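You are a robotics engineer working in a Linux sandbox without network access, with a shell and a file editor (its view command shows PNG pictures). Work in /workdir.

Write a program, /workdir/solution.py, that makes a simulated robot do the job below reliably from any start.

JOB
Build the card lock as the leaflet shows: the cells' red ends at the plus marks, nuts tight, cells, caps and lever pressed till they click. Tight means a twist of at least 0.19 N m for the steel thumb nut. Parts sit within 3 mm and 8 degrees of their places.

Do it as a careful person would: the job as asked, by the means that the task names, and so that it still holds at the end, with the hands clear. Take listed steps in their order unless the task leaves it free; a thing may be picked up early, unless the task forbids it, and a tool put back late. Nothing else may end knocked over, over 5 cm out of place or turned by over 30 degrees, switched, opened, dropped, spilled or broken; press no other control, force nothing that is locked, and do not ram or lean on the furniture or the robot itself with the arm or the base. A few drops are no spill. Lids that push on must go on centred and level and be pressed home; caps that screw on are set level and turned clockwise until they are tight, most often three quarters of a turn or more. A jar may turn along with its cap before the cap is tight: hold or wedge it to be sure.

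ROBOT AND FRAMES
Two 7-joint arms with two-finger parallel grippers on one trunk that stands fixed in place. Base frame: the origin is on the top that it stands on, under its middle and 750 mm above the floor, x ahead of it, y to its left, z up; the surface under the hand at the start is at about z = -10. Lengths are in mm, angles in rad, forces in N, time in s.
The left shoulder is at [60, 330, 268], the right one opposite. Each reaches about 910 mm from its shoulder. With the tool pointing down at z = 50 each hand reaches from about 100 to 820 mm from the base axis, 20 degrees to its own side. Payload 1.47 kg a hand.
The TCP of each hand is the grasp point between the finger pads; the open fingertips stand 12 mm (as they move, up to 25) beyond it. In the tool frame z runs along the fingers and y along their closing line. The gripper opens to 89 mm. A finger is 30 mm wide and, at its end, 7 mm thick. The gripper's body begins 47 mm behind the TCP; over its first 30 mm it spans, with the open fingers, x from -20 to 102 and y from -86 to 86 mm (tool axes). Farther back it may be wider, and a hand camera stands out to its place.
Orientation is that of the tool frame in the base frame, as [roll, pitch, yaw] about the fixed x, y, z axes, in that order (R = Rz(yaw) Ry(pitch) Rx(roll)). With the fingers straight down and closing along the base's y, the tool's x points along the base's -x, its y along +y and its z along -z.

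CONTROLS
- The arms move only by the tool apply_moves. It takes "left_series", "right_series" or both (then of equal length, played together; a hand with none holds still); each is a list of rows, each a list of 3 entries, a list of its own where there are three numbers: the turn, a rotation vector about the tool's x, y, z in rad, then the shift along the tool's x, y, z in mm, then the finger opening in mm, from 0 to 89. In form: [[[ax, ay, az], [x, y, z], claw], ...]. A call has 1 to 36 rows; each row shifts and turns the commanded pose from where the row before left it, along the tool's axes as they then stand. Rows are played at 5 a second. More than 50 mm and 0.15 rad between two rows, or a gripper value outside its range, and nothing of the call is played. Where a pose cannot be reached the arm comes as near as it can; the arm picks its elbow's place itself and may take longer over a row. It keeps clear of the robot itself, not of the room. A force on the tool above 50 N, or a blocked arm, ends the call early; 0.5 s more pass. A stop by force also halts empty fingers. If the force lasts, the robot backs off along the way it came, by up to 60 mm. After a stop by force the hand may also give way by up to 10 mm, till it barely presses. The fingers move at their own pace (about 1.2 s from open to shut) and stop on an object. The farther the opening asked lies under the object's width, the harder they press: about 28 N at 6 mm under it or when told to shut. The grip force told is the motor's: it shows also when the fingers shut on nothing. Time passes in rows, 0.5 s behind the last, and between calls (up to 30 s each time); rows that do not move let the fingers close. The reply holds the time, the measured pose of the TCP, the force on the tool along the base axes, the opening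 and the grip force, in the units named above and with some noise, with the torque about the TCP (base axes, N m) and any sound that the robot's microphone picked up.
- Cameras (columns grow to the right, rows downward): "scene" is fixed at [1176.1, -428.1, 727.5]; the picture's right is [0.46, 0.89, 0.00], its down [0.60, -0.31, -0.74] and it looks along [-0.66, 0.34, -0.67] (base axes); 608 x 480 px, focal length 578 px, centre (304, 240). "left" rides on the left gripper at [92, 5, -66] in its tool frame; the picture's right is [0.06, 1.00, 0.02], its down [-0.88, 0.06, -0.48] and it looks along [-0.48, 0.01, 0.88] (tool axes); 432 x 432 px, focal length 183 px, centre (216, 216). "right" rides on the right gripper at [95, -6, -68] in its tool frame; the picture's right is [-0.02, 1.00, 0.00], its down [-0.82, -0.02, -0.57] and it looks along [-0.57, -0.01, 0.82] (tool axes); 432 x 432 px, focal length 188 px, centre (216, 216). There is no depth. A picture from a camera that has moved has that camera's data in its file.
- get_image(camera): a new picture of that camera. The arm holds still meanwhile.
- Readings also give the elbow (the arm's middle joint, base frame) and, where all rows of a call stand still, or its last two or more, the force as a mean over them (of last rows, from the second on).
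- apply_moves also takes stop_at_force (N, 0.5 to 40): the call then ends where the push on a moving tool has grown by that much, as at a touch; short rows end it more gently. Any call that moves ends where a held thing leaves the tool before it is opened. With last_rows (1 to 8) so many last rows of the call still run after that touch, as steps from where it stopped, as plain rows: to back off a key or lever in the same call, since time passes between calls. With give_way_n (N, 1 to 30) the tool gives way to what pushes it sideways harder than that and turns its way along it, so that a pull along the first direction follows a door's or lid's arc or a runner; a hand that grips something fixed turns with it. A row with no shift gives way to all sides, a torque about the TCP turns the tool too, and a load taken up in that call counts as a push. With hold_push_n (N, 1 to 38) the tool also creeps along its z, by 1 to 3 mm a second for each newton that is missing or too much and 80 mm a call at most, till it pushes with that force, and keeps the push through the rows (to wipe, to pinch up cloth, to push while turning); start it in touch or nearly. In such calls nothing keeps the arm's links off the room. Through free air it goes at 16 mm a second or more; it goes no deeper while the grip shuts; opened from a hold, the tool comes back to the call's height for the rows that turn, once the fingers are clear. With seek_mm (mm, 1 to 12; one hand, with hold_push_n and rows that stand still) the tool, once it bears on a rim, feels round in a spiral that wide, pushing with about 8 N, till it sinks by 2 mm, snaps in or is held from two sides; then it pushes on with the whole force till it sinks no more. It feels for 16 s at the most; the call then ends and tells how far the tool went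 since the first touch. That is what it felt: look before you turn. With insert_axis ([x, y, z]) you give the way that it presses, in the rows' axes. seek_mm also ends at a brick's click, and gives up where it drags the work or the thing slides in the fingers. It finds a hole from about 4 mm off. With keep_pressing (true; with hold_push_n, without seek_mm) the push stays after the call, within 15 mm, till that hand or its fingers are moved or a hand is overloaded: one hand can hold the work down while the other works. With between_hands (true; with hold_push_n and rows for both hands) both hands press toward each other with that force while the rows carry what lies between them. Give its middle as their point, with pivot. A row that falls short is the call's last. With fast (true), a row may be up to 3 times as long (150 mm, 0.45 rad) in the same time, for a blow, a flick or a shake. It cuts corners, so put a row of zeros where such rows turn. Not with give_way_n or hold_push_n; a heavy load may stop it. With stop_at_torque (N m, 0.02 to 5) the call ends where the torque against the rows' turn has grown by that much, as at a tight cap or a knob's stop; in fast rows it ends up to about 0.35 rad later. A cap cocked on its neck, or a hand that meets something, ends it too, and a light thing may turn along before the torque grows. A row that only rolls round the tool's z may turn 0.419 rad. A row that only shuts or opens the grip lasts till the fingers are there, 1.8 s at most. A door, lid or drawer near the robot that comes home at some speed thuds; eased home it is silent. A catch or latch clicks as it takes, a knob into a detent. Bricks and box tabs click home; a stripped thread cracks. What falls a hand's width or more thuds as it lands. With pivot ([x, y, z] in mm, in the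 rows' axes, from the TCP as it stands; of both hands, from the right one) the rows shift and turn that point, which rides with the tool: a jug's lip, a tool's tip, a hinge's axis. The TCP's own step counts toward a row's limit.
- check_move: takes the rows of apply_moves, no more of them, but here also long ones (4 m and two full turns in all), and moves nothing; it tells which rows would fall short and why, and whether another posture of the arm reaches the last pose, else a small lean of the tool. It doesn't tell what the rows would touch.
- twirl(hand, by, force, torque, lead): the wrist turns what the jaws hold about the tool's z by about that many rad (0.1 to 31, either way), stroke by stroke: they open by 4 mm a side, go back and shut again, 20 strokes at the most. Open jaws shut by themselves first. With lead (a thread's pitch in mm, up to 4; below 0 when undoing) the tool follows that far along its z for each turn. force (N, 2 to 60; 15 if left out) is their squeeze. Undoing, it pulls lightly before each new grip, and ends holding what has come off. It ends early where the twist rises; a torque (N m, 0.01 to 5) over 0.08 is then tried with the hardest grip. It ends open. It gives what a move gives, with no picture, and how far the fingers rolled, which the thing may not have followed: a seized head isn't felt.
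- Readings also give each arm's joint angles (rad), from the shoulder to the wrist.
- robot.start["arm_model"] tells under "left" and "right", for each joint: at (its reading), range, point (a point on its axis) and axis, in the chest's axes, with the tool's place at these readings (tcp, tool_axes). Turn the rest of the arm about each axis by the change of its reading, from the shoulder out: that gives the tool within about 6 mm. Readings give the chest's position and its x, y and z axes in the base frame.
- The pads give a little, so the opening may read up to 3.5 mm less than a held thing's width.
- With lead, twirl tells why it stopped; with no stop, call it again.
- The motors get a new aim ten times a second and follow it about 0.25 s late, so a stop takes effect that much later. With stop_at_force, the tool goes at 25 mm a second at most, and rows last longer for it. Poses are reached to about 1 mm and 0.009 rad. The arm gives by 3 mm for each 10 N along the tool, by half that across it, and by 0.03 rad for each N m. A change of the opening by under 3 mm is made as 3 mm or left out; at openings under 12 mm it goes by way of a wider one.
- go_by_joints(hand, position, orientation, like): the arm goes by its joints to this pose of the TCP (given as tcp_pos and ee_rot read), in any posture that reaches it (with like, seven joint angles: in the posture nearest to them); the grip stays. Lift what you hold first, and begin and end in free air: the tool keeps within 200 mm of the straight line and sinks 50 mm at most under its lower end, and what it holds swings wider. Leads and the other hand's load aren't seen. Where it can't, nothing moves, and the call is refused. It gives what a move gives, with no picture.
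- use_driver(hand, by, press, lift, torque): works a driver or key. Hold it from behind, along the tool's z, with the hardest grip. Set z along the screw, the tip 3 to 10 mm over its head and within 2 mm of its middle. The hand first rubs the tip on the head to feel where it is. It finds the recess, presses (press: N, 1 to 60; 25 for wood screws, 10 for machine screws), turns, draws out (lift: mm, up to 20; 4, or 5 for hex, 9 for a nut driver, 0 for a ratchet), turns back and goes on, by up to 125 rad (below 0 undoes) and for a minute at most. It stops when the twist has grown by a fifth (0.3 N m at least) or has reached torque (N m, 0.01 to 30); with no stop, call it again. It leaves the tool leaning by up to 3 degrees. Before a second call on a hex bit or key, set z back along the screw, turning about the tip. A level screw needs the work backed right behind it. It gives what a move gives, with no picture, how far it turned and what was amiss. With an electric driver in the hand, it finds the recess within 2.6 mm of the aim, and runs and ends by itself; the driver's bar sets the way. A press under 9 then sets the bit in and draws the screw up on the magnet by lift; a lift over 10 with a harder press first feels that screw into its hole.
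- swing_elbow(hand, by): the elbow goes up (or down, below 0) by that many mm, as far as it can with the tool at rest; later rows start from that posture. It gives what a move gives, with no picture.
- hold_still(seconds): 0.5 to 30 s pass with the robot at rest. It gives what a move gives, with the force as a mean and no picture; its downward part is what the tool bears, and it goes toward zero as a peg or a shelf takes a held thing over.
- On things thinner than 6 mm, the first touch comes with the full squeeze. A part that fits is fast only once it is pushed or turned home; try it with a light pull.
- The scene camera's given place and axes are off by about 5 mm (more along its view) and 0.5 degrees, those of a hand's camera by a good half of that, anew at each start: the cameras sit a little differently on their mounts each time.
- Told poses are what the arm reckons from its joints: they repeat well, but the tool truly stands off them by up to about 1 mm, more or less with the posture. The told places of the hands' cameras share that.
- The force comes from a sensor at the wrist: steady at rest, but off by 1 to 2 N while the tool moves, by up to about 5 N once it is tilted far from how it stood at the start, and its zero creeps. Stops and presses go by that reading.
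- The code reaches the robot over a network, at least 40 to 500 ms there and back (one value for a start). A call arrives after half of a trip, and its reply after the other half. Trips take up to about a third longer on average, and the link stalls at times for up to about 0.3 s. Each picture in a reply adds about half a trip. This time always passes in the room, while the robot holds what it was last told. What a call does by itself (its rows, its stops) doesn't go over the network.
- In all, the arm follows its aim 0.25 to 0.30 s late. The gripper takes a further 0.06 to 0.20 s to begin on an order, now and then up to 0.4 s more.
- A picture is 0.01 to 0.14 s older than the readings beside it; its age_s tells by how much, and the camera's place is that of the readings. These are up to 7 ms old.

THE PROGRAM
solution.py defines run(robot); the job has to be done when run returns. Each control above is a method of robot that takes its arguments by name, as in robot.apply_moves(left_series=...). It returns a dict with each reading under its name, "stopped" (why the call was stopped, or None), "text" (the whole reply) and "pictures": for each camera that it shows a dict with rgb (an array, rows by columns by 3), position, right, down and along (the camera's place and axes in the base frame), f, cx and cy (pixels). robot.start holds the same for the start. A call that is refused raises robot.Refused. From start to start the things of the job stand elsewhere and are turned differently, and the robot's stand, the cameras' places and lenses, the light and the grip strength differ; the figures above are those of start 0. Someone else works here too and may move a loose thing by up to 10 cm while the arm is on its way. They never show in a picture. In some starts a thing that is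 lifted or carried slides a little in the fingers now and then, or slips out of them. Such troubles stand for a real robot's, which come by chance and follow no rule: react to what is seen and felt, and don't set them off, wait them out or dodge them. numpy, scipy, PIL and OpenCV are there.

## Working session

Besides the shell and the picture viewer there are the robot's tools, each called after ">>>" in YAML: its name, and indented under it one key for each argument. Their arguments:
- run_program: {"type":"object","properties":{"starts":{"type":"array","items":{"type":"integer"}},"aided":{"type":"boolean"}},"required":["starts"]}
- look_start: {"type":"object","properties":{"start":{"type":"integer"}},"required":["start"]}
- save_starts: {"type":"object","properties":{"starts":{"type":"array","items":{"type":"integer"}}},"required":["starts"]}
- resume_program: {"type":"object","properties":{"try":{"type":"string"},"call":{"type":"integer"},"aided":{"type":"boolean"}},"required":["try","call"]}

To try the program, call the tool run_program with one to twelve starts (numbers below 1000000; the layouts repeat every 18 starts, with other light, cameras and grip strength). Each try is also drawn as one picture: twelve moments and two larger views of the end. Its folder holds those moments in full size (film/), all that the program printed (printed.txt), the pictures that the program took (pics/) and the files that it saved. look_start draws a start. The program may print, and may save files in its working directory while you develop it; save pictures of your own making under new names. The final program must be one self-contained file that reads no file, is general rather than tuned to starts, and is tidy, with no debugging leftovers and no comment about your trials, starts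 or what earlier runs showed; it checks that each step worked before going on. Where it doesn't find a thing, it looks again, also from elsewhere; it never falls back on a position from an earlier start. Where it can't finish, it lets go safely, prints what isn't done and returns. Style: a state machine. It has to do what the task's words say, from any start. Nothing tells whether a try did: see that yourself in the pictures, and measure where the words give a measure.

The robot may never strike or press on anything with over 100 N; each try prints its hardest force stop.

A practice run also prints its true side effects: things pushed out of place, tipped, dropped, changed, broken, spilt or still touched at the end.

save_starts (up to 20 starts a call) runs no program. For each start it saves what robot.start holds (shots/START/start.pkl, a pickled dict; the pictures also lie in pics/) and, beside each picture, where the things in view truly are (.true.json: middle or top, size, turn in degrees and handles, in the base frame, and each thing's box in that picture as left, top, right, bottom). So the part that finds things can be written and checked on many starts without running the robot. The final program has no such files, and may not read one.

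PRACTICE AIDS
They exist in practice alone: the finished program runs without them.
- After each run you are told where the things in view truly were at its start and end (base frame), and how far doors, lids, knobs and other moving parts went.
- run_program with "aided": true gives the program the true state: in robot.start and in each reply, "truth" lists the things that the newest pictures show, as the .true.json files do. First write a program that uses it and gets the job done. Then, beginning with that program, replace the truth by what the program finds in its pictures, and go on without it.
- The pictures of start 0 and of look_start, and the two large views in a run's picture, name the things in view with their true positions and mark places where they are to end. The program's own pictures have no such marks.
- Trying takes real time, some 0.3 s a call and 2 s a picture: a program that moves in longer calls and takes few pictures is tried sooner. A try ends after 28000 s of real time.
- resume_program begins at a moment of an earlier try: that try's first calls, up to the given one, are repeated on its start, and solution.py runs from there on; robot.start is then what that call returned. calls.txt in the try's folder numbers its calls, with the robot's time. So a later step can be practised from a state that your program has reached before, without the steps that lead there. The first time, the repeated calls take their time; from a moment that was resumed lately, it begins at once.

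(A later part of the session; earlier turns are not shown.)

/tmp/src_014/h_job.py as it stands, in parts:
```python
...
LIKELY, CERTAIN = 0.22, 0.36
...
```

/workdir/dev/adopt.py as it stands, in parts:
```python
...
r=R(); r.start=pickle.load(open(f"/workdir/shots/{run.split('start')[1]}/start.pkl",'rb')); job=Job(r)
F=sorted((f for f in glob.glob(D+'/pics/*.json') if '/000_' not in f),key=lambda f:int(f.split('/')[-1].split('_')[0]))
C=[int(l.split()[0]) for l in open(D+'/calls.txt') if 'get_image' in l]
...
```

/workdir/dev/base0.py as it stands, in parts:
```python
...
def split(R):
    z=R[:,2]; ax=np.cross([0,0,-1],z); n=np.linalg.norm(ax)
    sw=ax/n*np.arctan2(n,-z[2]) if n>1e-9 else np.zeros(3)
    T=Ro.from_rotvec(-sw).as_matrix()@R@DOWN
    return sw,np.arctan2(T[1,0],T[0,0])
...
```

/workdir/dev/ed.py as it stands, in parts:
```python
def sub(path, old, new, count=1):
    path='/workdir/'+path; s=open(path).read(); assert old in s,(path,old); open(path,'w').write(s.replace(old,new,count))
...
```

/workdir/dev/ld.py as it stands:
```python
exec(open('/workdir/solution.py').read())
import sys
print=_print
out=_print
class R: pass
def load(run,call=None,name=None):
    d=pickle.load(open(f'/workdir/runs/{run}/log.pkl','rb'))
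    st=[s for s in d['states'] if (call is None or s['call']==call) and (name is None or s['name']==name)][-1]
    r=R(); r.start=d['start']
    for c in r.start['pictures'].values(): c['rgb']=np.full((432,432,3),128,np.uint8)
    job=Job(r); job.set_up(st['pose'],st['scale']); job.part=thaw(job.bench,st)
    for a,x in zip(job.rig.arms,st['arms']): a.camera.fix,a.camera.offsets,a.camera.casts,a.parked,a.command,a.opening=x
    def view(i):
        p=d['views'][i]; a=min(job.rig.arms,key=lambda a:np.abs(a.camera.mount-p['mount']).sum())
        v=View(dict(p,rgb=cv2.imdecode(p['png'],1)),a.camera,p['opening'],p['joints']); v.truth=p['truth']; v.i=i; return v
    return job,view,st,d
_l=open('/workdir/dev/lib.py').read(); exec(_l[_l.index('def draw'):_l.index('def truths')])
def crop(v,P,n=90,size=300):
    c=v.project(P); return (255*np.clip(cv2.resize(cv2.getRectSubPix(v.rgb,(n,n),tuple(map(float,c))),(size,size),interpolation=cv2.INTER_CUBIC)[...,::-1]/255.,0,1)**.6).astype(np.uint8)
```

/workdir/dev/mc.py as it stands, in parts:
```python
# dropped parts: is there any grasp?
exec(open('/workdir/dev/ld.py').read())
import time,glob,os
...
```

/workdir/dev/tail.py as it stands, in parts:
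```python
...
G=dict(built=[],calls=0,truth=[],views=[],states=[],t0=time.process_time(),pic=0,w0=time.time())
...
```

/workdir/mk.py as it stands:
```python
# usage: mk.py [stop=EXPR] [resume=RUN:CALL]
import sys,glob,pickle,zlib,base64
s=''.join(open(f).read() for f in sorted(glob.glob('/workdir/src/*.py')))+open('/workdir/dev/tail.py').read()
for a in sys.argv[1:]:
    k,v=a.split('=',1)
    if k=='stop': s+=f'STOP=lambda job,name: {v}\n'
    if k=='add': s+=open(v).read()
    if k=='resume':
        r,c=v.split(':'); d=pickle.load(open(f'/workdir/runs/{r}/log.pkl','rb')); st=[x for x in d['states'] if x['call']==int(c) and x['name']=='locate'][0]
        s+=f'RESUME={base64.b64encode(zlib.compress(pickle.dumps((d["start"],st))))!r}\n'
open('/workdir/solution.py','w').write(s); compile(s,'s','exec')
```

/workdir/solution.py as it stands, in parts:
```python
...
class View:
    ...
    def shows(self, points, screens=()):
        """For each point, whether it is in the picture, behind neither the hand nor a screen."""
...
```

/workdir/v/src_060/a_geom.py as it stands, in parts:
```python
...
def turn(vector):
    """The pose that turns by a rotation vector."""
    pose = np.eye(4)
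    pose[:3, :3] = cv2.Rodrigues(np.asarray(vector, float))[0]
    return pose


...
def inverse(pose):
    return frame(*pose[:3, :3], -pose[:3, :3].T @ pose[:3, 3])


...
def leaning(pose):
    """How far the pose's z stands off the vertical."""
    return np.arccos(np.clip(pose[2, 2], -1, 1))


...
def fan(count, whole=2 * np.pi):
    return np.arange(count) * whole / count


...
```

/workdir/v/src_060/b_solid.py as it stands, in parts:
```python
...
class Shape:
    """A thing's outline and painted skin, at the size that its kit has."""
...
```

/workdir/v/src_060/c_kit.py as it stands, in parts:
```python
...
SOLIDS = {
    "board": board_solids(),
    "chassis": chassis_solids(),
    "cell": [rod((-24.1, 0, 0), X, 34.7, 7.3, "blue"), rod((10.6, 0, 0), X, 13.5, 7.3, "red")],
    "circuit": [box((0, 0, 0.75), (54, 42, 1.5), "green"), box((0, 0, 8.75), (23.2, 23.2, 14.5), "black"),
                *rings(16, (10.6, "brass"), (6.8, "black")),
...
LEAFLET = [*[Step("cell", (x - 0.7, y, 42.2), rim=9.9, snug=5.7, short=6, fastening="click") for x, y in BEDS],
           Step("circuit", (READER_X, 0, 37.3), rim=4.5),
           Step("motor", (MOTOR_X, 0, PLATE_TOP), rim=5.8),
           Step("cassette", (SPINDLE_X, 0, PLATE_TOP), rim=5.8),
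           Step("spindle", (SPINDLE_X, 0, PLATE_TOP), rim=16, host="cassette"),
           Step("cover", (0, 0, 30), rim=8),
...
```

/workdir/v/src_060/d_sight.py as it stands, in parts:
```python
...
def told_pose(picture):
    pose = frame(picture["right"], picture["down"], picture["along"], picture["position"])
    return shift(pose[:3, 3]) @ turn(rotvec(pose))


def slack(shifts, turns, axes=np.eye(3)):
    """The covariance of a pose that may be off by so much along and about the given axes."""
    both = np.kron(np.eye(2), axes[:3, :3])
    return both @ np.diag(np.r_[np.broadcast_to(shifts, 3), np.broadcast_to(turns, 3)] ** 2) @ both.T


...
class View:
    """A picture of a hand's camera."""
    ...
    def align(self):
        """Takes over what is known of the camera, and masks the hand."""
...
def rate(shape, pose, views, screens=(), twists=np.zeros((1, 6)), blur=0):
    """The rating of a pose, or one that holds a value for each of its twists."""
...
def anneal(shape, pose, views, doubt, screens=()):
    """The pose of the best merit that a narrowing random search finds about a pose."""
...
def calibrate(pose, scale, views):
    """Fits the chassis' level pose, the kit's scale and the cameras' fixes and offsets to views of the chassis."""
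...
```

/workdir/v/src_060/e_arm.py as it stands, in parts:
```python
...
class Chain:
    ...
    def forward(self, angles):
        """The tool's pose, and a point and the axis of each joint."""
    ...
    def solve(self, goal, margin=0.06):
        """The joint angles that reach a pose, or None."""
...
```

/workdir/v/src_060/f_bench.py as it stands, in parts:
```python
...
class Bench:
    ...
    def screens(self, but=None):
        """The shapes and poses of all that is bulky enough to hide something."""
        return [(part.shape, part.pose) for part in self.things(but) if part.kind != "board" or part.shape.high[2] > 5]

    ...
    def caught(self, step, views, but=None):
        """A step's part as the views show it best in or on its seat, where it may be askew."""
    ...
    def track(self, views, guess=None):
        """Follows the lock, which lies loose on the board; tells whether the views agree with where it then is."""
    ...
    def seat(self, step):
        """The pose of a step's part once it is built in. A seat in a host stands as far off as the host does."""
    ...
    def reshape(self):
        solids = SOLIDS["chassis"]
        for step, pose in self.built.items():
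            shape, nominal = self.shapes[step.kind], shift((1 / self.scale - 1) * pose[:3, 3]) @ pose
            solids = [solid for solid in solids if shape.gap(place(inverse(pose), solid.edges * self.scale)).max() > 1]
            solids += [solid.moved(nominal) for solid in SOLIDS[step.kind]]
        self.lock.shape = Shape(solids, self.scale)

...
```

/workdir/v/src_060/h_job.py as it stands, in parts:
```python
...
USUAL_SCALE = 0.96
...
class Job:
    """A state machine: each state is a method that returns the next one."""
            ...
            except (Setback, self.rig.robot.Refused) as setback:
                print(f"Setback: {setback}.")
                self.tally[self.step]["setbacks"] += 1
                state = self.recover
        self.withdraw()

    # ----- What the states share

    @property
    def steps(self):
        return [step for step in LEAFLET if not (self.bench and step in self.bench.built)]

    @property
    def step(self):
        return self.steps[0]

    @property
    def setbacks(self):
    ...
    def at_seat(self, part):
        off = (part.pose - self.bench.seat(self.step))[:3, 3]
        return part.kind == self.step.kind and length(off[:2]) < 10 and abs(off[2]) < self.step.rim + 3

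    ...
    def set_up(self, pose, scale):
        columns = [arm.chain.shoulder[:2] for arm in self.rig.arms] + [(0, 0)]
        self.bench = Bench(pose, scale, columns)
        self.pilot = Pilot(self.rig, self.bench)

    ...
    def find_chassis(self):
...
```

```bash
cd /workdir && export OMP_NUM_THREADS=1 && cat > /tmp/c.py <<'EOF'
import sys,glob,json,cv2,numpy as np
D=f'/workdir/runs/{sys.argv[1]}'; P=np.array(eval(sys.argv[2]),float); lo,hi=int(sys.argv[3]),int(sys.argv[4])
F=sorted((f for f in glob.glob(D+'/pics/*.png') if '/000_' not in f),key=lambda f:int(f.split('/')[-1].split('_')[0]))
C=[int(l.split()[0]) for l in open(D+'/calls.txt') if 'get_image' in l]; ims=[]
for f,n in zip(F,C):
    c=json.load(open(f[:-3]+'json')); v=P-c['position']; d=v@c['along']
    if not lo<=n<=hi or d<30 or d>230: continue
    u=c['cx']+c['f']*(v@c['right'])/d; w=c['cy']+c['f']*(v@c['down'])/d
    if not(20<u<410 and 20<w<380): continue
    k=int(c['f']*95/d); im=cv2.resize(cv2.getRectSubPix(cv2.imread(f),(k,k),(u,w)),(180,180),interpolation=cv2.INTER_CUBIC)
    im=np.uint8(255*(im/255)**.7); cv2.putText(im,str(n),(3,15),0,.5,(0,255,255),2); ims.append(im)
ims=ims[:42]
while len(ims)%7: ims.append(ims[0]*0)
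cv2.imwrite('/workdir/v/a.png',np.vstack([np.hstack(ims[i:i+7]) for i in range(0,len(ims),7)]))
EOF
python /tmp/c.py 061_start229 410,-104,65 480 1500; awk '$4!="check_move"{printf "%s%s ", ($4=="get_image"?$1:""), ($4=="get_image"?"I":substr($4,1,1))}' runs/061_start229/calls.txt | sed 's/a /a/g; s/s /s/g' | cut -c700-1500
```

```text
 a457I a462I aaaa467I aaa472I a474I aaaaaaa483I a486I aa490I aa494I a497I aasaa505I a508I a511I a514I as518I aa522I aaa527I aa531I a534I a537I a540I aa544I aa548I aa552I a555I aa559I aa563I aaa568I aa572I a575I a578I aasa584I a587I a590I a593I a596I a599I a602I a605I a608I aaasa616I as620I aas625I a628I a631I a634I a637I a640I a643I a646I a649I a652I a655I a658I aas663I aa667I aaasa675I a678I a681I a684I aa688I aa692I a695I a698I a701I aaasas710I asasg aa720I a723I a726I a729I a732I aaasaaaaaaaaaaasas756I a759I a762I aa766I a769I a772I aa776I a779I aa783I asa788I as792I aa796I a799I a802I aa806I a809I aa813I aa817I a820I a823I a826I a829I a832I a835I a838I a841I a844I aa848I a851I a854I a857I a860I a863I a866I as870I a873I a876I a879I a882I a885I aaasasa895I aa899I a902I a905I a908I a911I a
```

View /workdir/v/a.png

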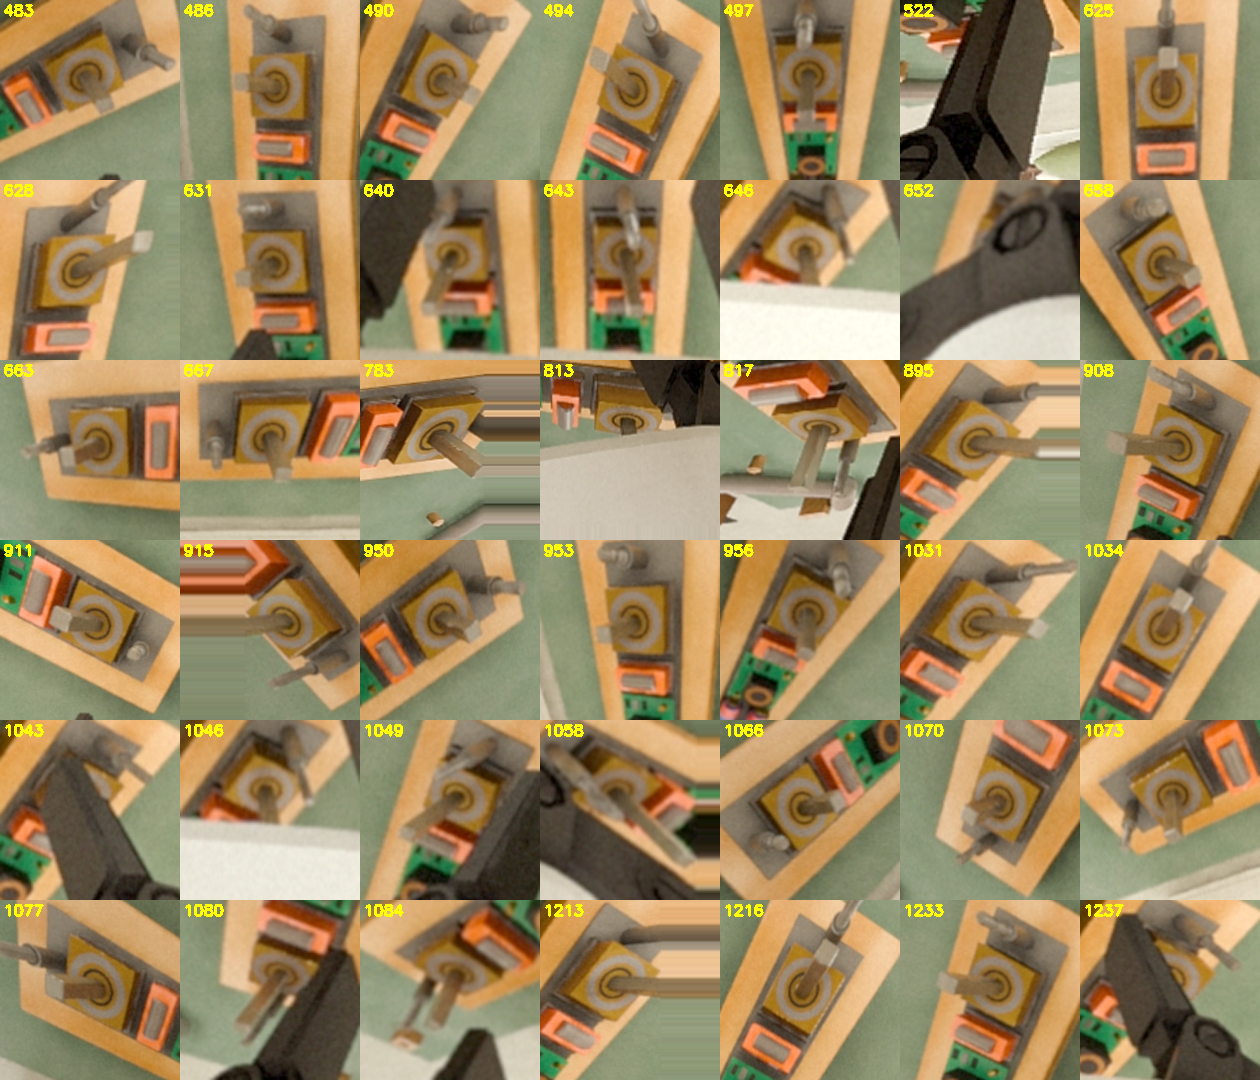

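>>> save_starts:
  starts: [229]

```text
shots/229: start.pkl, pics/000_scene.true.json, pics/000_right.true.json, pics/000_left.true.json
```

```bash
cd /workdir && export OMP_NUM_THREADS=1 && sed -i 's/(180,180)/(250,250)/; s/%7/%5/; s/i+7/i+5/; s/len(ims),7/len(ims),5/; s/\*95/*75/' /tmp/c.py && python /tmp/c.py 061_start229 410,-104,52 375 486; awk '$1>370 && $1<490 && $4!="check_move"{printf "%s%s", ($4=="get_image"?$1:""), ($4=="get_image"?"I ":substr($4,1,1))}' runs/061_start229/calls.txt; grep -n -A32 "^def refine" src/d_sight.py | cut -d- -f2- | head -24; grep -n -E "^(FAINT|LIKELY|CERTAIN|PLAIN)|FAINT, " src/*.py | head -2
```

```text
373I aaaa378I aa382I a384I aaaaaaa393I a396I aasaa404I a407I a410I aa416I aaaa421I aa425I a427I aaaaaaa436I a439I a442I a445I a448I a451I a454I a457I a462I aaaa467I aaa472I a474I aaaaaaa483I a486I aa322:def refine(shape, pose, views, doubt, screens):
    """The pose that fits the views best near a rough one, and its rating."""
    pose = fit(shape, anneal(shape, pose, views, doubt, screens), views, doubt / 4, (1.2, 1, 0.8), screens)
    return pose, rate(shape, pose, views, screens)


def calibrate(pose, scale, views):
    """Fits the chassis' level pose, the kit's scale and the cameras' fixes and offsets to views of the chassis."""
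    cameras = list(dict.fromkeys(view.camera for view in views))
    stiffness = np.r_[10, 10, 10, 0.1, 0.04, np.tile(np.repeat([3, 0.01, 0.004], [3, 3, 7]), len(cameras))] ** -2.0
    found, guess, usual = np.zeros(len(stiffness)), pose, scale
    for reach in (12, 6, 6, 3, 1.5, 1, 1, 0.8, 0.8, None):
        pose, scale = shift(found[:3]) @ swing(guess, found[3] * Z), usual * (1 + found[4])
        for camera, own in zip(cameras, found[5:].reshape(len(cameras), -1)):
            camera.fix, camera.offsets = shift(own[:3]) @ turn(own[3:6]), own[6:]
        for view in views:
            view.align()
        if reach is None:
            return pose, scale
        shape = Shape(SOLIDS["chassis"], scale)
        normal, pull = np.diag(stiffness), -stiffness * found
        for view in views:
            points, rates, offsets, weights = (view.match_pieces if reach > 2 else view.match)(shape, pose, reach)
            arms = points - pose[:3, 3]
src/f_bench.py:6:FAINT, LIKELY, CERTAIN, PLAIN = 0.13, 0.23, 0.35, 0.42
src/h_job.py:260:        if self.guesses(max(FAINT, LIKELY - 0.03 * self.setbacks)):
```

View /workdir/v/a.png

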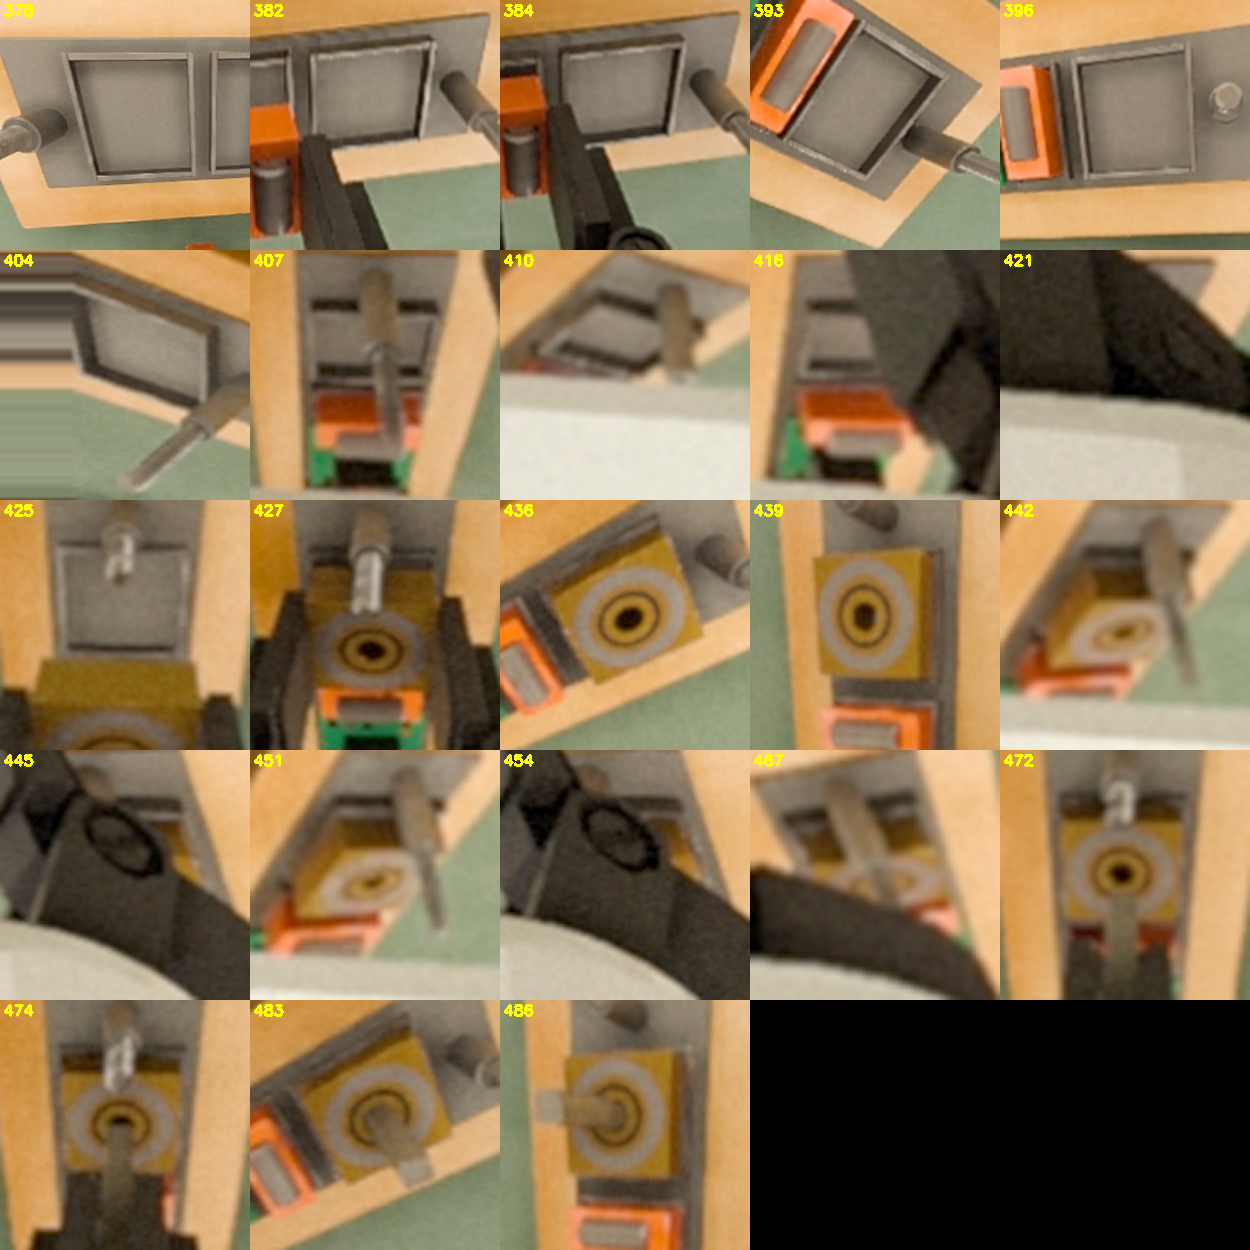

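```bash
cd /workdir && export OMP_NUM_THREADS=1 && python mk.py && cat > dev/ad2.py <<'EOF'
exec(open('/workdir/dev/ld.py').read())
import glob,json,os
D='/workdir/runs/061_start229'
r=R(); r.start=pickle.load(open("/workdir/shots/229/start.pkl",'rb')); job=Job(r)
F=sorted((f for f in glob.glob(D+'/pics/*.json') if '/000_' not in f),key=lambda f:int(f.split('/')[-1].split('_')[0]))
C=[int(l.split()[0]) for l in open(D+'/calls.txt') if 'get_image' in l]
def vw(c):
    f=F[C.index(c)]
    p=dict(json.load(open(f)),rgb=cv2.imread(f[:-4]+'png')[...,::-1]); a=job.rig.arms['right' in f]; G['calls']=c
    q=a.chain.solve(told_pose(p)@inverse(a.camera.mount),-1)
    return View(p,a.camera,89,a.chain.forward(q)[1:])
V=[vw(c) for c in C if c<100]
if os.path.exists('/tmp/cal229.pkl'):
    pose,scale,cams=pickle.load(open('/tmp/cal229.pkl','rb')); job.set_up(pose,scale)
    for a,x in zip(job.rig.arms,cams): a.camera.fix,a.camera.offsets=x
    for v in V: v.align()
else:
    job.find_chassis(); shape,pose=job.bench.lock.shape,job.bench.pose
    for doubt in (slack((5,5,6),(1e-4,1e-4,.03)),slack(2,(1e-4,1e-4,.01))): pose=anneal(shape,pose,V[:10:2],doubt)
    pose,scale=calibrate(pose,USUAL_SCALE,V[:10]); shape=Shape(SOLIDS['chassis'],scale)
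    pose=max((pose@turn(y*Z) for y in fan(2)),key=lambda p:rate(shape,p,V[:10]).edges)
    job.set_up(*calibrate(pose,scale,V))
    pickle.dump((job.bench.pose,job.bench.scale,[(a.camera.fix,a.camera.offsets) for a in job.rig.arms]),open('/tmp/cal229.pkl','wb'))
b=job.bench
for s in LEAFLET[:6]: b.built[s]=inverse(b.lock.pose)@b.seat(s)
b.reshape()
def show(tag,p,s):
    off=inverse(b.seat(s))@p.pose; print(tag,p.kind,p.middle,off[:3,3],off[:3,2],round(leaning(off)*57.3,1),p.rating,round(float(p.rating.fit),2))
EOF
cat > /tmp/t.py <<'EOF'
exec(open('/workdir/dev/ad2.py').read())
for cs in ((436,439),(483,486),(490,494,497),(625,628,631)):
    W=[vw(c) for c in cs]; b.track(W); p=b.caught(LEAFLET[6],W); show(cs,p,LEAFLET[6])
    if cs[0]==436: first=inverse(b.lock.pose)@p.pose
    print('   as built',rate(p.shape,b.lock.pose@first,W,b.screens()))
b.built[LEAFLET[6]]=first; b.reshape()
for cs in ((483,486),(490,494,497),(658,663,667),(950,953,956)):
    W=[vw(c) for c in cs]; b.track(W); show(cs,b.caught(LEAFLET[7],W),LEAFLET[7])
EOF
time python /tmp/t.py | grep -v track
```

```text
(436, 439) cassette [ 411.3  -103.41   47.55] [-0.12 -0.08  0.29] [-0.02 -0.    1.  ] 0.9 <m0.53 e0.56 p0.97 s0.85> 0.56
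   as built <m0.53 e0.56 p0.97 s0.85>
(483, 486) cassette [ 411.34 -103.54   47.78] [ 0.14 -0.06  0.52] [-0.03  0.    1.  ] 1.7 <m0.46 e0.49 p0.94 s0.85> 0.49
   as built <m0.46 e0.48 p0.94 s0.85>
(490, 494, 497) cassette [ 411.22 -103.5    47.87] [-0.35 -0.21  0.61] [-0.01  0.01  1.  ] 0.9 <m0.45 e0.47 p0.93 s0.86> 0.48
   as built <m0.45 e0.48 p0.93 s0.84>
(625, 628, 631) cassette [ 411.38 -103.19   47.59] [-0.49 -0.08  0.32] [0. 0. 1.] 0.2 <m0.43 e0.45 p0.96 s0.86> 0.46
   as built <m0.43 e0.44 p0.95 s0.87>
(483, 486) spindle [ 411.4  -103.57   63.03] [ 0.77 -0.23 -0.91] [-0.02  0.01  1.  ] 1.4 <m0.21 e0.32 p0.44 s0.69> 0.24
(490, 494, 497) spindle [ 411.71 -103.38   64.13] [0.33 1.12 0.19] [-0.02 -0.03  1.  ] 1.9 <m0.20 e0.30 p0.46 s0.70> 0.23
(658, 663, 667) spindle [ 411.82 -102.84   63.39] [-0.74  0.62 -0.56] [ 0.   -0.01  1.  ] 0.4 <m0.22 e0.32 p0.47 s0.68> 0.25
(950, 953, 956) spindle [ 411.89 -102.93   63.6 ] [-0.67  0.61 -0.35] [ 0. -0.  1.] 0.3 <m0.21 e0.32 p0.46 s0.68> 0.24
real	0m46.936s
user	0m45.575s
sys	0m1.407s
```

```bash
cd /workdir && export OMP_NUM_THREADS=1 && nproc && echo present: && grep -h "seat0 spindle" runs/0[34]*/log.txt | grep -o "<.*>" | sed -E 's/<m[-0-9.]+ //; s/ s.*//' | sort | tr '\n' ';' && cat > /tmp/t.py <<'EOF'
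exec(open('/workdir/dev/ld.py').read())
run=sys.argv[1]
try:
    d=pickle.load(open(f'/workdir/runs/{run}/log.pkl','rb'))
    s=[s for s in d['states'] if s['left']==7][0]
except Exception: sys.exit()
if s['nview']<10: sys.exit()
job,view,st,d=load(run,s['call'],s['name'])
W=[view(s['nview']-2),view(s['nview']-1)]; p=job.bench.caught(LEAFLET[7],W)
print(f'e{p.rating.edges:.2f} p{p.rating.paints:.2f} s{p.rating.share:.2f}')
EOF
echo; echo absent: ; ls runs | grep -E "^0(31|32|34|44|46)_" | xargs -P 4 -n 1 python /tmp/t.py | sort | tr '\n' ';'; grep -n "rating.fit\|\.fit\b" src/*.py | cut -c1-170; grep -n polished src/*.py | cut -c1-120
```

```text
1
present:
e0.17 p0.68;e0.28 p0.53;e0.30 p0.64;e0.32 p0.70;e0.32 p0.72;e0.34 p0.62;e0.35 p0.52;e0.36 p0.50;e0.36 p0.74;e0.37 p0.58;e0.37 p0.68;e0.38 p0.59;e0.38 p0.64;e0.38 p0.65;e0.39 p0.64;e0.39 p0.72;e0.40 p0.63;e0.40 p0.70;e0.40 p0.81;e0.41 p0.51;e0.41 p0.52;e0.41 p0.61;e0.41 p0.63;e0.41 p0.66;e0.41 p0.68;e0.41 p0.68;e0.42 p0.58;e0.42 p0.68;e0.42 p0.68;e0.42 p0.69;e0.43 p0.73;e0.43 p0.79;e0.44 p0.53;e0.45 p0.64;e0.45 p0.72;e0.45 p0.77;e0.46 p0.63;e0.47 p0.74;e0.48 p0.59;e0.50 p0.74;
absent:
e-0.04 p0.66 s0.79;e0.02 p0.62 s0.79;e0.03 p0.69 s0.77;e0.03 p0.75 s0.62;e0.04 p0.67 s0.65;e0.04 p0.70 s0.66;e0.05 p0.71 s0.63;e0.05 p0.72 s0.58;e0.05 p0.73 s0.62;e0.06 p0.64 s0.79;e0.06 p0.65 s0.77;e0.06 p0.70 s0.65;e0.06 p0.74 s0.66;e0.07 p0.66 s0.81;e0.07 p0.67 s0.64;e0.07 p0.69 s0.77;e0.07 p0.71 s0.64;e0.08 p0.59 s1.00;e0.08 p0.60 s0.72;e0.08 p0.63 s0.80;e0.08 p0.70 s0.67;e0.08 p0.70 s0.71;e0.08 p0.74 s0.69;e0.08 p0.74 s0.71;e0.08 p0.75 s0.59;e0.08 p0.76 s0.63;e0.08 p0.76 s0.66;e0.08 p0.78 s0.55;e0.09 p0.66 s0.89;e0.09 p0.72 s0.68;e0.09 p0.75 s0.69;e0.10 p0.70 s0.68;e0.10 p0.71 s0.70;e0.10 p0.80 s0.66;e0.10 p0.80 s0.66;e0.10 p0.83 s0.61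;e0.11 p0.74 s0.67;e0.12 p0.73 s0.54;e0.12 p0.75 s0.77;e0.16 p0.75 s0.70;src/d_sight.py:249:        return self.fit * min(self.share, 1.1) ** 0.4
src/f_bench.py:333:                                            part.rating.fit * min(1, 2 * part.rating.share)))
src/h_job.py:235:            part.rating.fit > LIKELY if self.at_seat(part)
src/h_job.py:271:            yield part, part.rating.fit + 0.04
src/h_job.py:596:        if caught.rating.fit > part.rating.fit + 0.06:
src/h_job.py:599:        if part.rating.fit < LIKELY + 0.03:
src/c_kit.py:59:    "spindle": [box((0, 0, 26), (7.8, 7.8, 52), "polished")],
src/d_sight.py:86:    if paint == "polished":
src/f_bench.py:117:                layer *= np.maximum(self.on_board, {"steel": 0, "polished": 0.4}.get(name, 1))
```

```bash
cd /workdir && export OMP_NUM_THREADS=1 && cat > /tmp/e.py <<'EOF'
exec(open('/workdir/dev/ed.py').read())
sub('src/h_job.py','''    @property
    def goal(self):''','''    def presence(self, part):
        """How surely a part shows. In its seat the polished spindle has no colour of its own, so its edges tell."""
        return part.rating.edges + 0.04 if part.kind == "spindle" and self.at_seat(part) else part.rating.fit

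    @property
    def goal(self):''')
sub('src/h_job.py','part.rating.fit > LIKELY if self.at_seat(part)','self.presence(part) > LIKELY if self.at_seat(part)')
sub('src/h_job.py','yield part, part.rating.fit + 0.04','yield part, self.presence(part) + 0.04')
sub('src/h_job.py','if part.rating.fit < LIKELY + 0.03:','if self.presence(part) < LIKELY + 0.03:')
EOF
python /tmp/e.py && python - <<'EOF'
import glob,re,collections
d=collections.defaultdict(list)
for f in glob.glob('/workdir/runs/0[34]*/log.txt'):
    for m in re.finditer(r'SEAT (\w+).*e([-\d.]+) p([\d.]+)',open(f).read()):
        e,p=float(m[2]),float(m[3]); d[m[1]].append(round(e+.3*min(p-.7,.1*(p-.7)),2))
for k,v in d.items(): v.sort(); print(k,len(v),v[:5],v[len(v)//2])
EOF
python final.py | grep -v UNDEFINED && cp solution.py v/final_063.py && cp -r src v/src_063 && diff v/final_060.py solution.py
```

```text
cell 160 [0.35, 0.36, 0.36, 0.37, 0.38] 0.46
circuit 40 [0.37, 0.39, 0.46, 0.48, 0.49] 0.55
motor 40 [0.43, 0.44, 0.45, 0.45, 0.46] 0.5
cassette 40 [0.57, 0.6, 0.6, 0.6, 0.6] 0.63
spindle 40 [0.3, 0.3, 0.32, 0.32, 0.32] 0.39
cover 40 [0.49, 0.51, 0.57, 0.58, 0.62] 0.66
nut 80 [0.37, 0.38, 0.39, 0.4, 0.4] 0.46
cap 40 [0.52, 0.53, 0.56, 0.56, 0.56] 0.61
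lens 43 [0.51, 0.51, 0.51, 0.52, 0.53] 0.57
lever 83 [0.41, 0.42, 0.42, 0.42, 0.44] 0.52
unused globals []
unused methods []
unused attributes set()
2438 lines; long: []
1922a1923,1926
>     def presence(self, part):
>         """How surely a part shows. In its seat the polished spindle has no colour of its own, so its edges tell."""
>         return part.rating.edges + 0.04 if part.kind == "spindle" and self.at_seat(part) else part.rating.fit
> 
2039c2043
<             part.rating.fit > LIKELY if self.at_seat(part)
---
>             self.presence(part) > LIKELY if self.at_seat(part)
2074c2078
<             yield part, part.rating.fit + 0.04
---
>             yield part, self.presence(part) + 0.04
2387c2391
<         if part.rating.fit < LIKELY + 0.03:
---
>         if self.presence(part) < LIKELY + 0.03:
```

```bash
cd /workdir && cmp solution.py v/final_063.py && echo "solution.py is the new final build"
```

```text
solution.py is the new final build
```

>>> run_program:
  starts: [229,237,239,240,241,242,243,244]

```text
start 229: the program ran to its end; ended at 1852 s after 953 calls; force stops 0; side effects: none; picture: runs/063_start229/film.png
truly, at the start (base frame, mm): spring cassette middle [492.0, -235.0, 18.0], turned -3.0 degrees; square spindle middle [468.0, -311.0, 34.0], turned -28.0 degrees; clutch motor middle [489.0, -79.0, 20.0], turned 95.0 degrees; reader circuit middle [373.0, -357.0, 13.0], turned -135.0 degrees; bronze lock cover middle [188.0, -163.0, 19.0], turned -93.0 degrees; lock cell middle [485.0, 259.0, 17.0], turned 79.0 degrees; lock cell middle [452.0, 195.0, 17.0], turned -87.0 degrees; lock cell middle [395.0, 248.0, 17.0], turned 97.0 degrees; lock cell middle [413.0, 188.0, 17.0], turned -84.0 degrees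; steel thumb nut middle [359.0, 324.0, 10.0], turned 39.0 degrees; steel thumb nut middle [363.0, 203.0, 17.0], turned 29.0 degrees; round reader cap middle [296.0, 347.0, 6.0], turned 57.0 degrees; green signal lens middle [283.0, 149.0, 17.0], turned 114.0 degrees; door lever middle [288.0, -269.0, 20.0], turned 154.0 degrees; lock chassis middle [408.0, -11.0, 46.0], turned -88.0 degrees; card lock board middle [366.0, -13.0, 17.0], turned -88.0 degrees
truly, at the end (base frame, mm): bronze lock cover middle [408.0, -12.0, 52.0], turned -88.0 degrees; steel thumb nut middle [413.0, -133.0, 73.0], turned -166.0 degrees; steel thumb nut middle [403.0, 110.0, 73.0], turned 166.0 degrees; round reader cap middle [409.0, -31.0, 70.0], turned -121.0 degrees; green signal lens middle [408.0, 6.0, 70.0], turned 95.0 degrees; door lever middle [368.0, -107.0, 87.0], turned -88.0 degrees
The lock is built.

start 237: the program ran to its end; ended at 2393 s after 1096 calls; force stops 0; side effects: none; picture: runs/063_start237/film.png
truly, at the start (base frame, mm): spring cassette middle [347.0, -194.0, 17.0], turned -82.0 degrees; square spindle middle [500.0, -287.0, 35.0], turned 109.0 degrees; clutch motor middle [515.0, 113.0, 20.0], turned 158.0 degrees; reader circuit middle [558.0, -369.0, 6.0], turned -110.0 degrees; bronze lock cover middle [167.0, -45.0, 13.0], turned -89.0 degrees; lock cell middle [486.0, 252.0, 16.0], turned 91.0 degrees; lock cell middle [446.0, 178.0, 16.0], turned -88.0 degrees; lock cell middle [408.0, 263.0, 16.0], turned -89.0 degrees; lock cell middle [412.0, 182.0, 16.0], turned 93.0 degrees; steel thumb nut middle [320.0, 336.0, 6.0], turned 91.0 degrees; steel thumb nut middle [335.0, 148.0, 17.0], turned -152.0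 degrees; round reader cap middle [163.0, 277.0, 5.0], turned -157.0 degrees; green signal lens middle [184.0, 187.0, 5.0], turned 66.0 degrees; door lever middle [237.0, -269.0, 19.0], turned 175.0 degrees; lock chassis middle [410.0, -24.0, 47.0], turned -87.0 degrees; card lock board middle [367.0, -26.0, 17.0], turned -87.0 degrees
truly, at the end (base frame, mm): bronze lock cover middle [410.0, -23.0, 53.0], turned -87.0 degrees; steel thumb nut middle [416.0, -149.0, 74.0], turned 164.0 degrees; steel thumb nut middle [404.0, 101.0, 74.0], turned 99.0 degrees; round reader cap middle [411.0, -42.0, 71.0], turned -86.0 degrees; green signal lens middle [409.0, -4.0, 71.0], turned 18.0 degrees; door lever middle [369.0, -121.0, 89.0], turned -87.0 degrees
Setback: the right hand did not arrive: stopped in row 8 (right hand): the held thing left the tool; the commanded pose is now the measured one.
Setback: the left hand did not arrive: stopped in row 6 (left hand): the held thing left the tool; the commanded pose is now the measured one.
The lock is built.

start 239: the program ran to its end; ended at 1851 s after 970 calls; force stops 0; side effects: none; picture: runs/063_start239/film.png
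truly, at the start (base frame, mm): spring cassette middle [282.0, 307.0, 17.0], turned 89.0 degrees; square spindle middle [407.0, -229.0, 33.0], turned 92.0 degrees; clutch motor middle [458.0, -28.0, 19.0], turned -110.0 degrees; bronze lock cover middle [124.0, 83.0, 12.0], turned -102.0 degrees; lock cell middle [457.0, 336.0, 16.0], turned 80.0 degrees; lock cell middle [453.0, 254.0, 16.0], turned -95.0 degrees; lock cell middle [400.0, 334.0, 16.0], turned 81.0 degrees; lock cell middle [396.0, 247.0, 16.0], turned 89.0 degrees; steel thumb nut middle [345.0, 324.0, 16.0], turned 107.0 degrees; steel thumb nut middle [349.0, 261.0, 16.0], turned 2.0 degrees; round reader cap middle [459.0, 60.0, 16.0], turned 77.0 degrees; green signal lens middle [167.0, 287.0, 5.0], turned 112.0 degrees; door lever middle [256.0, -208.0, 19.0], turned -175.0 degrees; card lock leaflet middle [617.0, -15.0, 127.0], turned -95.0 degrees; lock chassis middle [379.0, 47.0, 45.0], turned -91.0 degrees; card lock board middle [337.0, 48.0, 16.0], turned -91.0 degrees
truly, at the end (base frame, mm): bronze lock cover middle [378.0, 48.0, 51.0], turned -92.0 degrees; steel thumb nut middle [375.0, -74.0, 72.0], turned -158.0 degrees; steel thumb nut middle [382.0, 170.0, 72.0], turned 14.0 degrees; round reader cap middle [377.0, 30.0, 69.0], turned 79.0 degrees; green signal lens middle [378.0, 67.0, 69.0], turned -113.0 degrees; door lever middle [331.0, -44.0, 86.0], turned -91.0 degrees
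The lock is built.

start 240: the program ran to its end; ended at 1795 s after 962 calls; force stops 0; side effects: none; picture: runs/063_start240/film.png
truly, at the start (base frame, mm): spring cassette middle [281.0, 323.0, 10.0], turned 74.0 degrees; square spindle middle [406.0, -284.0, 28.0], turned -121.0 degrees; clutch motor middle [468.0, -72.0, 13.0], turned 99.0 degrees; reader circuit middle [283.0, -334.0, 10.0], turned -33.0 degrees; bronze lock cover middle [255.0, 14.0, 17.0], turned -110.0 degrees; lock cell middle [469.0, 289.0, 9.0], turned 70.0 degrees; lock cell middle [457.0, 190.0, 9.0], turned -90.0 degrees; lock cell middle [428.0, 281.0, 9.0], turned 84.0 degrees; lock cell middle [395.0, 191.0, 9.0], turned -102.0 degrees; steel thumb nut middle [387.0, 328.0, 10.0], turned -16.0 degrees; steel thumb nut middle [330.0, 242.0, 10.0], turned -125.0 degrees; round reader cap middle [472.0, -184.0, 9.0], turned 102.0 degrees; green signal lens middle [147.0, -46.0, -2.0], turned -79.0 degrees; door lever middle [245.0, -258.0, 13.0], turned -33.0 degrees; lock chassis middle [382.0, -9.0, 40.0], turned -96.0 degrees; card lock board middle [339.0, -4.0, 10.0], turned -96.0 degrees
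truly, at the end (base frame, mm): bronze lock cover middle [383.0, -9.0, 46.0], turned -97.0 degrees; steel thumb nut middle [368.0, -136.0, 68.0], turned -114.0 degrees; steel thumb nut middle [396.0, 118.0, 68.0], turned 96.0 degrees; round reader cap middle [380.0, -28.0, 65.0], turned -40.0 degrees; green signal lens middle [385.0, 11.0, 65.0], turned -172.0 degrees; door lever middle [325.0, -101.0, 84.0], turned -96.0 degrees
The lock is built.

start 241: the program ran to its end; ended at 2063 s after 1016 calls; force stops 0; side effects: none; picture: runs/063_start241/film.png
truly, at the start (base frame, mm): spring cassette middle [522.0, -185.0, 13.0], turned 166.0 degrees; square spindle middle [474.0, -327.0, 31.0], turned -95.0 degrees; clutch motor middle [340.0, -177.0, 16.0], turned -7.0 degrees; reader circuit middle [343.0, -306.0, 13.0], turned 135.0 degrees; bronze lock cover middle [193.0, -21.0, 15.0], turned 92.0 degrees; lock cell middle [469.0, 255.0, 12.0], turned 79.0 degrees; lock cell middle [479.0, 139.0, 12.0], turned -67.0 degrees; lock cell middle [434.0, 267.0, 12.0], turned 89.0 degrees; lock cell middle [432.0, 177.0, 12.0], turned 100.0 degrees; steel thumb nut middle [352.0, 183.0, 13.0], turned 138.0 degrees; steel thumb nut middle [392.0, 145.0, 13.0], turned 122.0 degrees; round reader cap middle [272.0, 245.0, 12.0], turned -92.0 degrees; green signal lens middle [327.0, 146.0, 12.0], turned 38.0 degrees; door lever middle [213.0, -242.0, 14.0], turned 165.0 degrees; lock chassis middle [423.0, -45.0, 43.0], turned -89.0 degrees; card lock board middle [379.0, -46.0, 13.0], turned -89.0 degrees
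truly, at the end (base frame, mm): bronze lock cover middle [423.0, -45.0, 50.0], turned -89.0 degrees; steel thumb nut middle [424.0, -173.0, 72.0], turned 55.0 degrees; steel thumb nut middle [421.0, 83.0, 72.0], turned 86.0 degrees; round reader cap middle [423.0, -64.0, 68.0], turned 70.0 degrees; green signal lens middle [423.0, -25.0, 68.0], turned -29.0 degrees; door lever middle [377.0, -143.0, 87.0], turned -89.0 degrees
Setback: the right hand did not arrive: stopped in row 9 (right hand): the held thing left the tool; the commanded pose is now the measured one.
Setback: the cover has left the hand.
The lock is built.

start 242: the program ran to its end; ended at 2112 s after 1046 calls; force stops 0; side effects: none; picture: runs/063_start242/film.png
truly, at the start (base frame, mm): spring cassette middle [386.0, -224.0, 13.0], turned 105.0 degrees; square spindle middle [473.0, -277.0, 30.0], turned 4.0 degrees; clutch motor middle [364.0, -180.0, 15.0], turned 63.0 degrees; reader circuit middle [317.0, -281.0, 13.0], turned 20.0 degrees; bronze lock cover middle [288.0, 99.0, 19.0], turned -90.0 degrees; lock cell middle [485.0, 267.0, 12.0], turned 84.0 degrees; lock cell middle [482.0, 181.0, 12.0], turned -91.0 degrees; lock cell middle [454.0, 290.0, 12.0], turned 77.0 degrees; lock cell middle [443.0, 196.0, 12.0], turned 86.0 degrees; steel thumb nut middle [383.0, 234.0, 12.0], turned 86.0 degrees; steel thumb nut middle [360.0, 207.0, 12.0], turned 92.0 degrees; round reader cap middle [260.0, 370.0, 1.0], turned -22.0 degrees; green signal lens middle [194.0, 12.0, 1.0], turned 69.0 degrees; door lever middle [192.0, -261.0, 10.0], turned 123.0 degrees; lock chassis middle [416.0, -5.0, 41.0], turned -94.0 degrees; card lock board middle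 [374.0, -2.0, 12.0], turned -94.0 degrees
truly, at the end (base frame, mm): bronze lock cover middle [416.0, -4.0, 47.0], turned -95.0 degrees; steel thumb nut middle [426.0, 118.0, 69.0], turned -98.0 degrees; steel thumb nut middle [405.0, -127.0, 69.0], turned 138.0 degrees; round reader cap middle [414.0, -23.0, 65.0], turned 151.0 degrees; green signal lens middle [417.0, 15.0, 65.0], turned -24.0 degrees; door lever middle [363.0, -94.0, 83.0], turned -95.0 degrees
The lock is built.

start 243: the program ran to its end; ended at 2355 s after 1020 calls; force stops 0; side effects: none; picture: runs/063_start243/film.png
truly, at the start (base frame, mm): spring cassette middle [500.0, -23.0, 17.0], turned 72.0 degrees; square spindle middle [434.0, -229.0, 34.0], turned -69.0 degrees; clutch motor middle [315.0, 19.0, 19.0], turned 41.0 degrees; reader circuit middle [359.0, -268.0, 17.0], turned -120.0 degrees; bronze lock cover middle [205.0, 184.0, 23.0], turned 81.0 degrees; lock cell middle [489.0, 323.0, 16.0], turned 85.0 degrees; lock cell middle [483.0, 230.0, 16.0], turned -99.0 degrees; lock cell middle [417.0, 347.0, 16.0], turned 81.0 degrees; lock cell middle [410.0, 259.0, 16.0], turned 84.0 degrees; steel thumb nut middle [343.0, 333.0, 16.0], turned -141.0 degrees; steel thumb nut middle [344.0, 250.0, 16.0], turned 138.0 degrees; round reader cap middle [300.0, 404.0, 7.0], turned -170.0 degrees; green signal lens middle [163.0, 22.0, 4.0], turned -142.0 degrees; door lever middle [152.0, -189.0, 14.0], turned -158.0 degrees; lock chassis middle [394.0, 41.0, 46.0], turned -95.0 degrees; card lock board middle [351.0, 45.0, 16.0], turned -95.0 degrees
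truly, at the end (base frame, mm): bronze lock cover middle [394.0, 41.0, 52.0], turned -96.0 degrees; steel thumb nut middle [406.0, 166.0, 74.0], turned 158.0 degrees; steel thumb nut middle [382.0, -85.0, 74.0], turned 137.0 degrees; round reader cap middle [393.0, 22.0, 71.0], turned 109.0 degrees; green signal lens middle [396.0, 60.0, 71.0], turned 143.0 degrees; door lever middle [339.0, -50.0, 89.0], turned -95.0 degrees
The lock is built.

start 244: the program ran to its end; ended at 1980 s after 960 calls; force stops 0; side effects: none; picture: runs/063_start244/film.png
truly, at the start (base frame, mm): spring cassette middle [450.0, -168.0, 16.0], turned 169.0 degrees; square spindle middle [500.0, -204.0, 32.0], turned -173.0 degrees; clutch motor middle [334.0, 72.0, 18.0], turned -31.0 degrees; reader circuit middle [515.0, -282.0, 11.0], turned 9.0 degrees; bronze lock cover middle [274.0, 42.0, 22.0], turned -88.0 degrees; lock cell middle [458.0, 345.0, 15.0], turned 88.0 degrees; lock cell middle [463.0, 259.0, 15.0], turned -86.0 degrees; lock cell middle [377.0, 343.0, 15.0], turned 86.0 degrees; lock cell middle [387.0, 247.0, 15.0], turned -89.0 degrees; steel thumb nut middle [338.0, 356.0, 15.0], turned -95.0 degrees; steel thumb nut middle [336.0, 243.0, 15.0], turned 176.0 degrees; round reader cap middle [264.0, 393.0, 3.0], turned 74.0 degrees; green signal lens middle [180.0, 196.0, 3.0], turned -100.0 degrees; door lever middle [295.0, -176.0, 18.0], turned -40.0 degrees; lock chassis middle [410.0, 52.0, 44.0], turned -86.0 degrees; card lock board middle [368.0, 49.0, 15.0], turned -86.0 degrees
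truly, at the end (base frame, mm): bronze lock cover middle [410.0, 53.0, 50.0], turned -85.0 degrees; steel thumb nut middle [400.0, 175.0, 71.0], turned -147.0 degrees; steel thumb nut middle [420.0, -70.0, 71.0], turned -102.0 degrees; round reader cap middle [412.0, 34.0, 68.0], turned 13.0 degrees; green signal lens middle [408.0, 72.0, 68.0], turned 174.0 degrees; door lever middle [373.0, -44.0, 86.0], turned -86.0 degrees
The lock is built.
```

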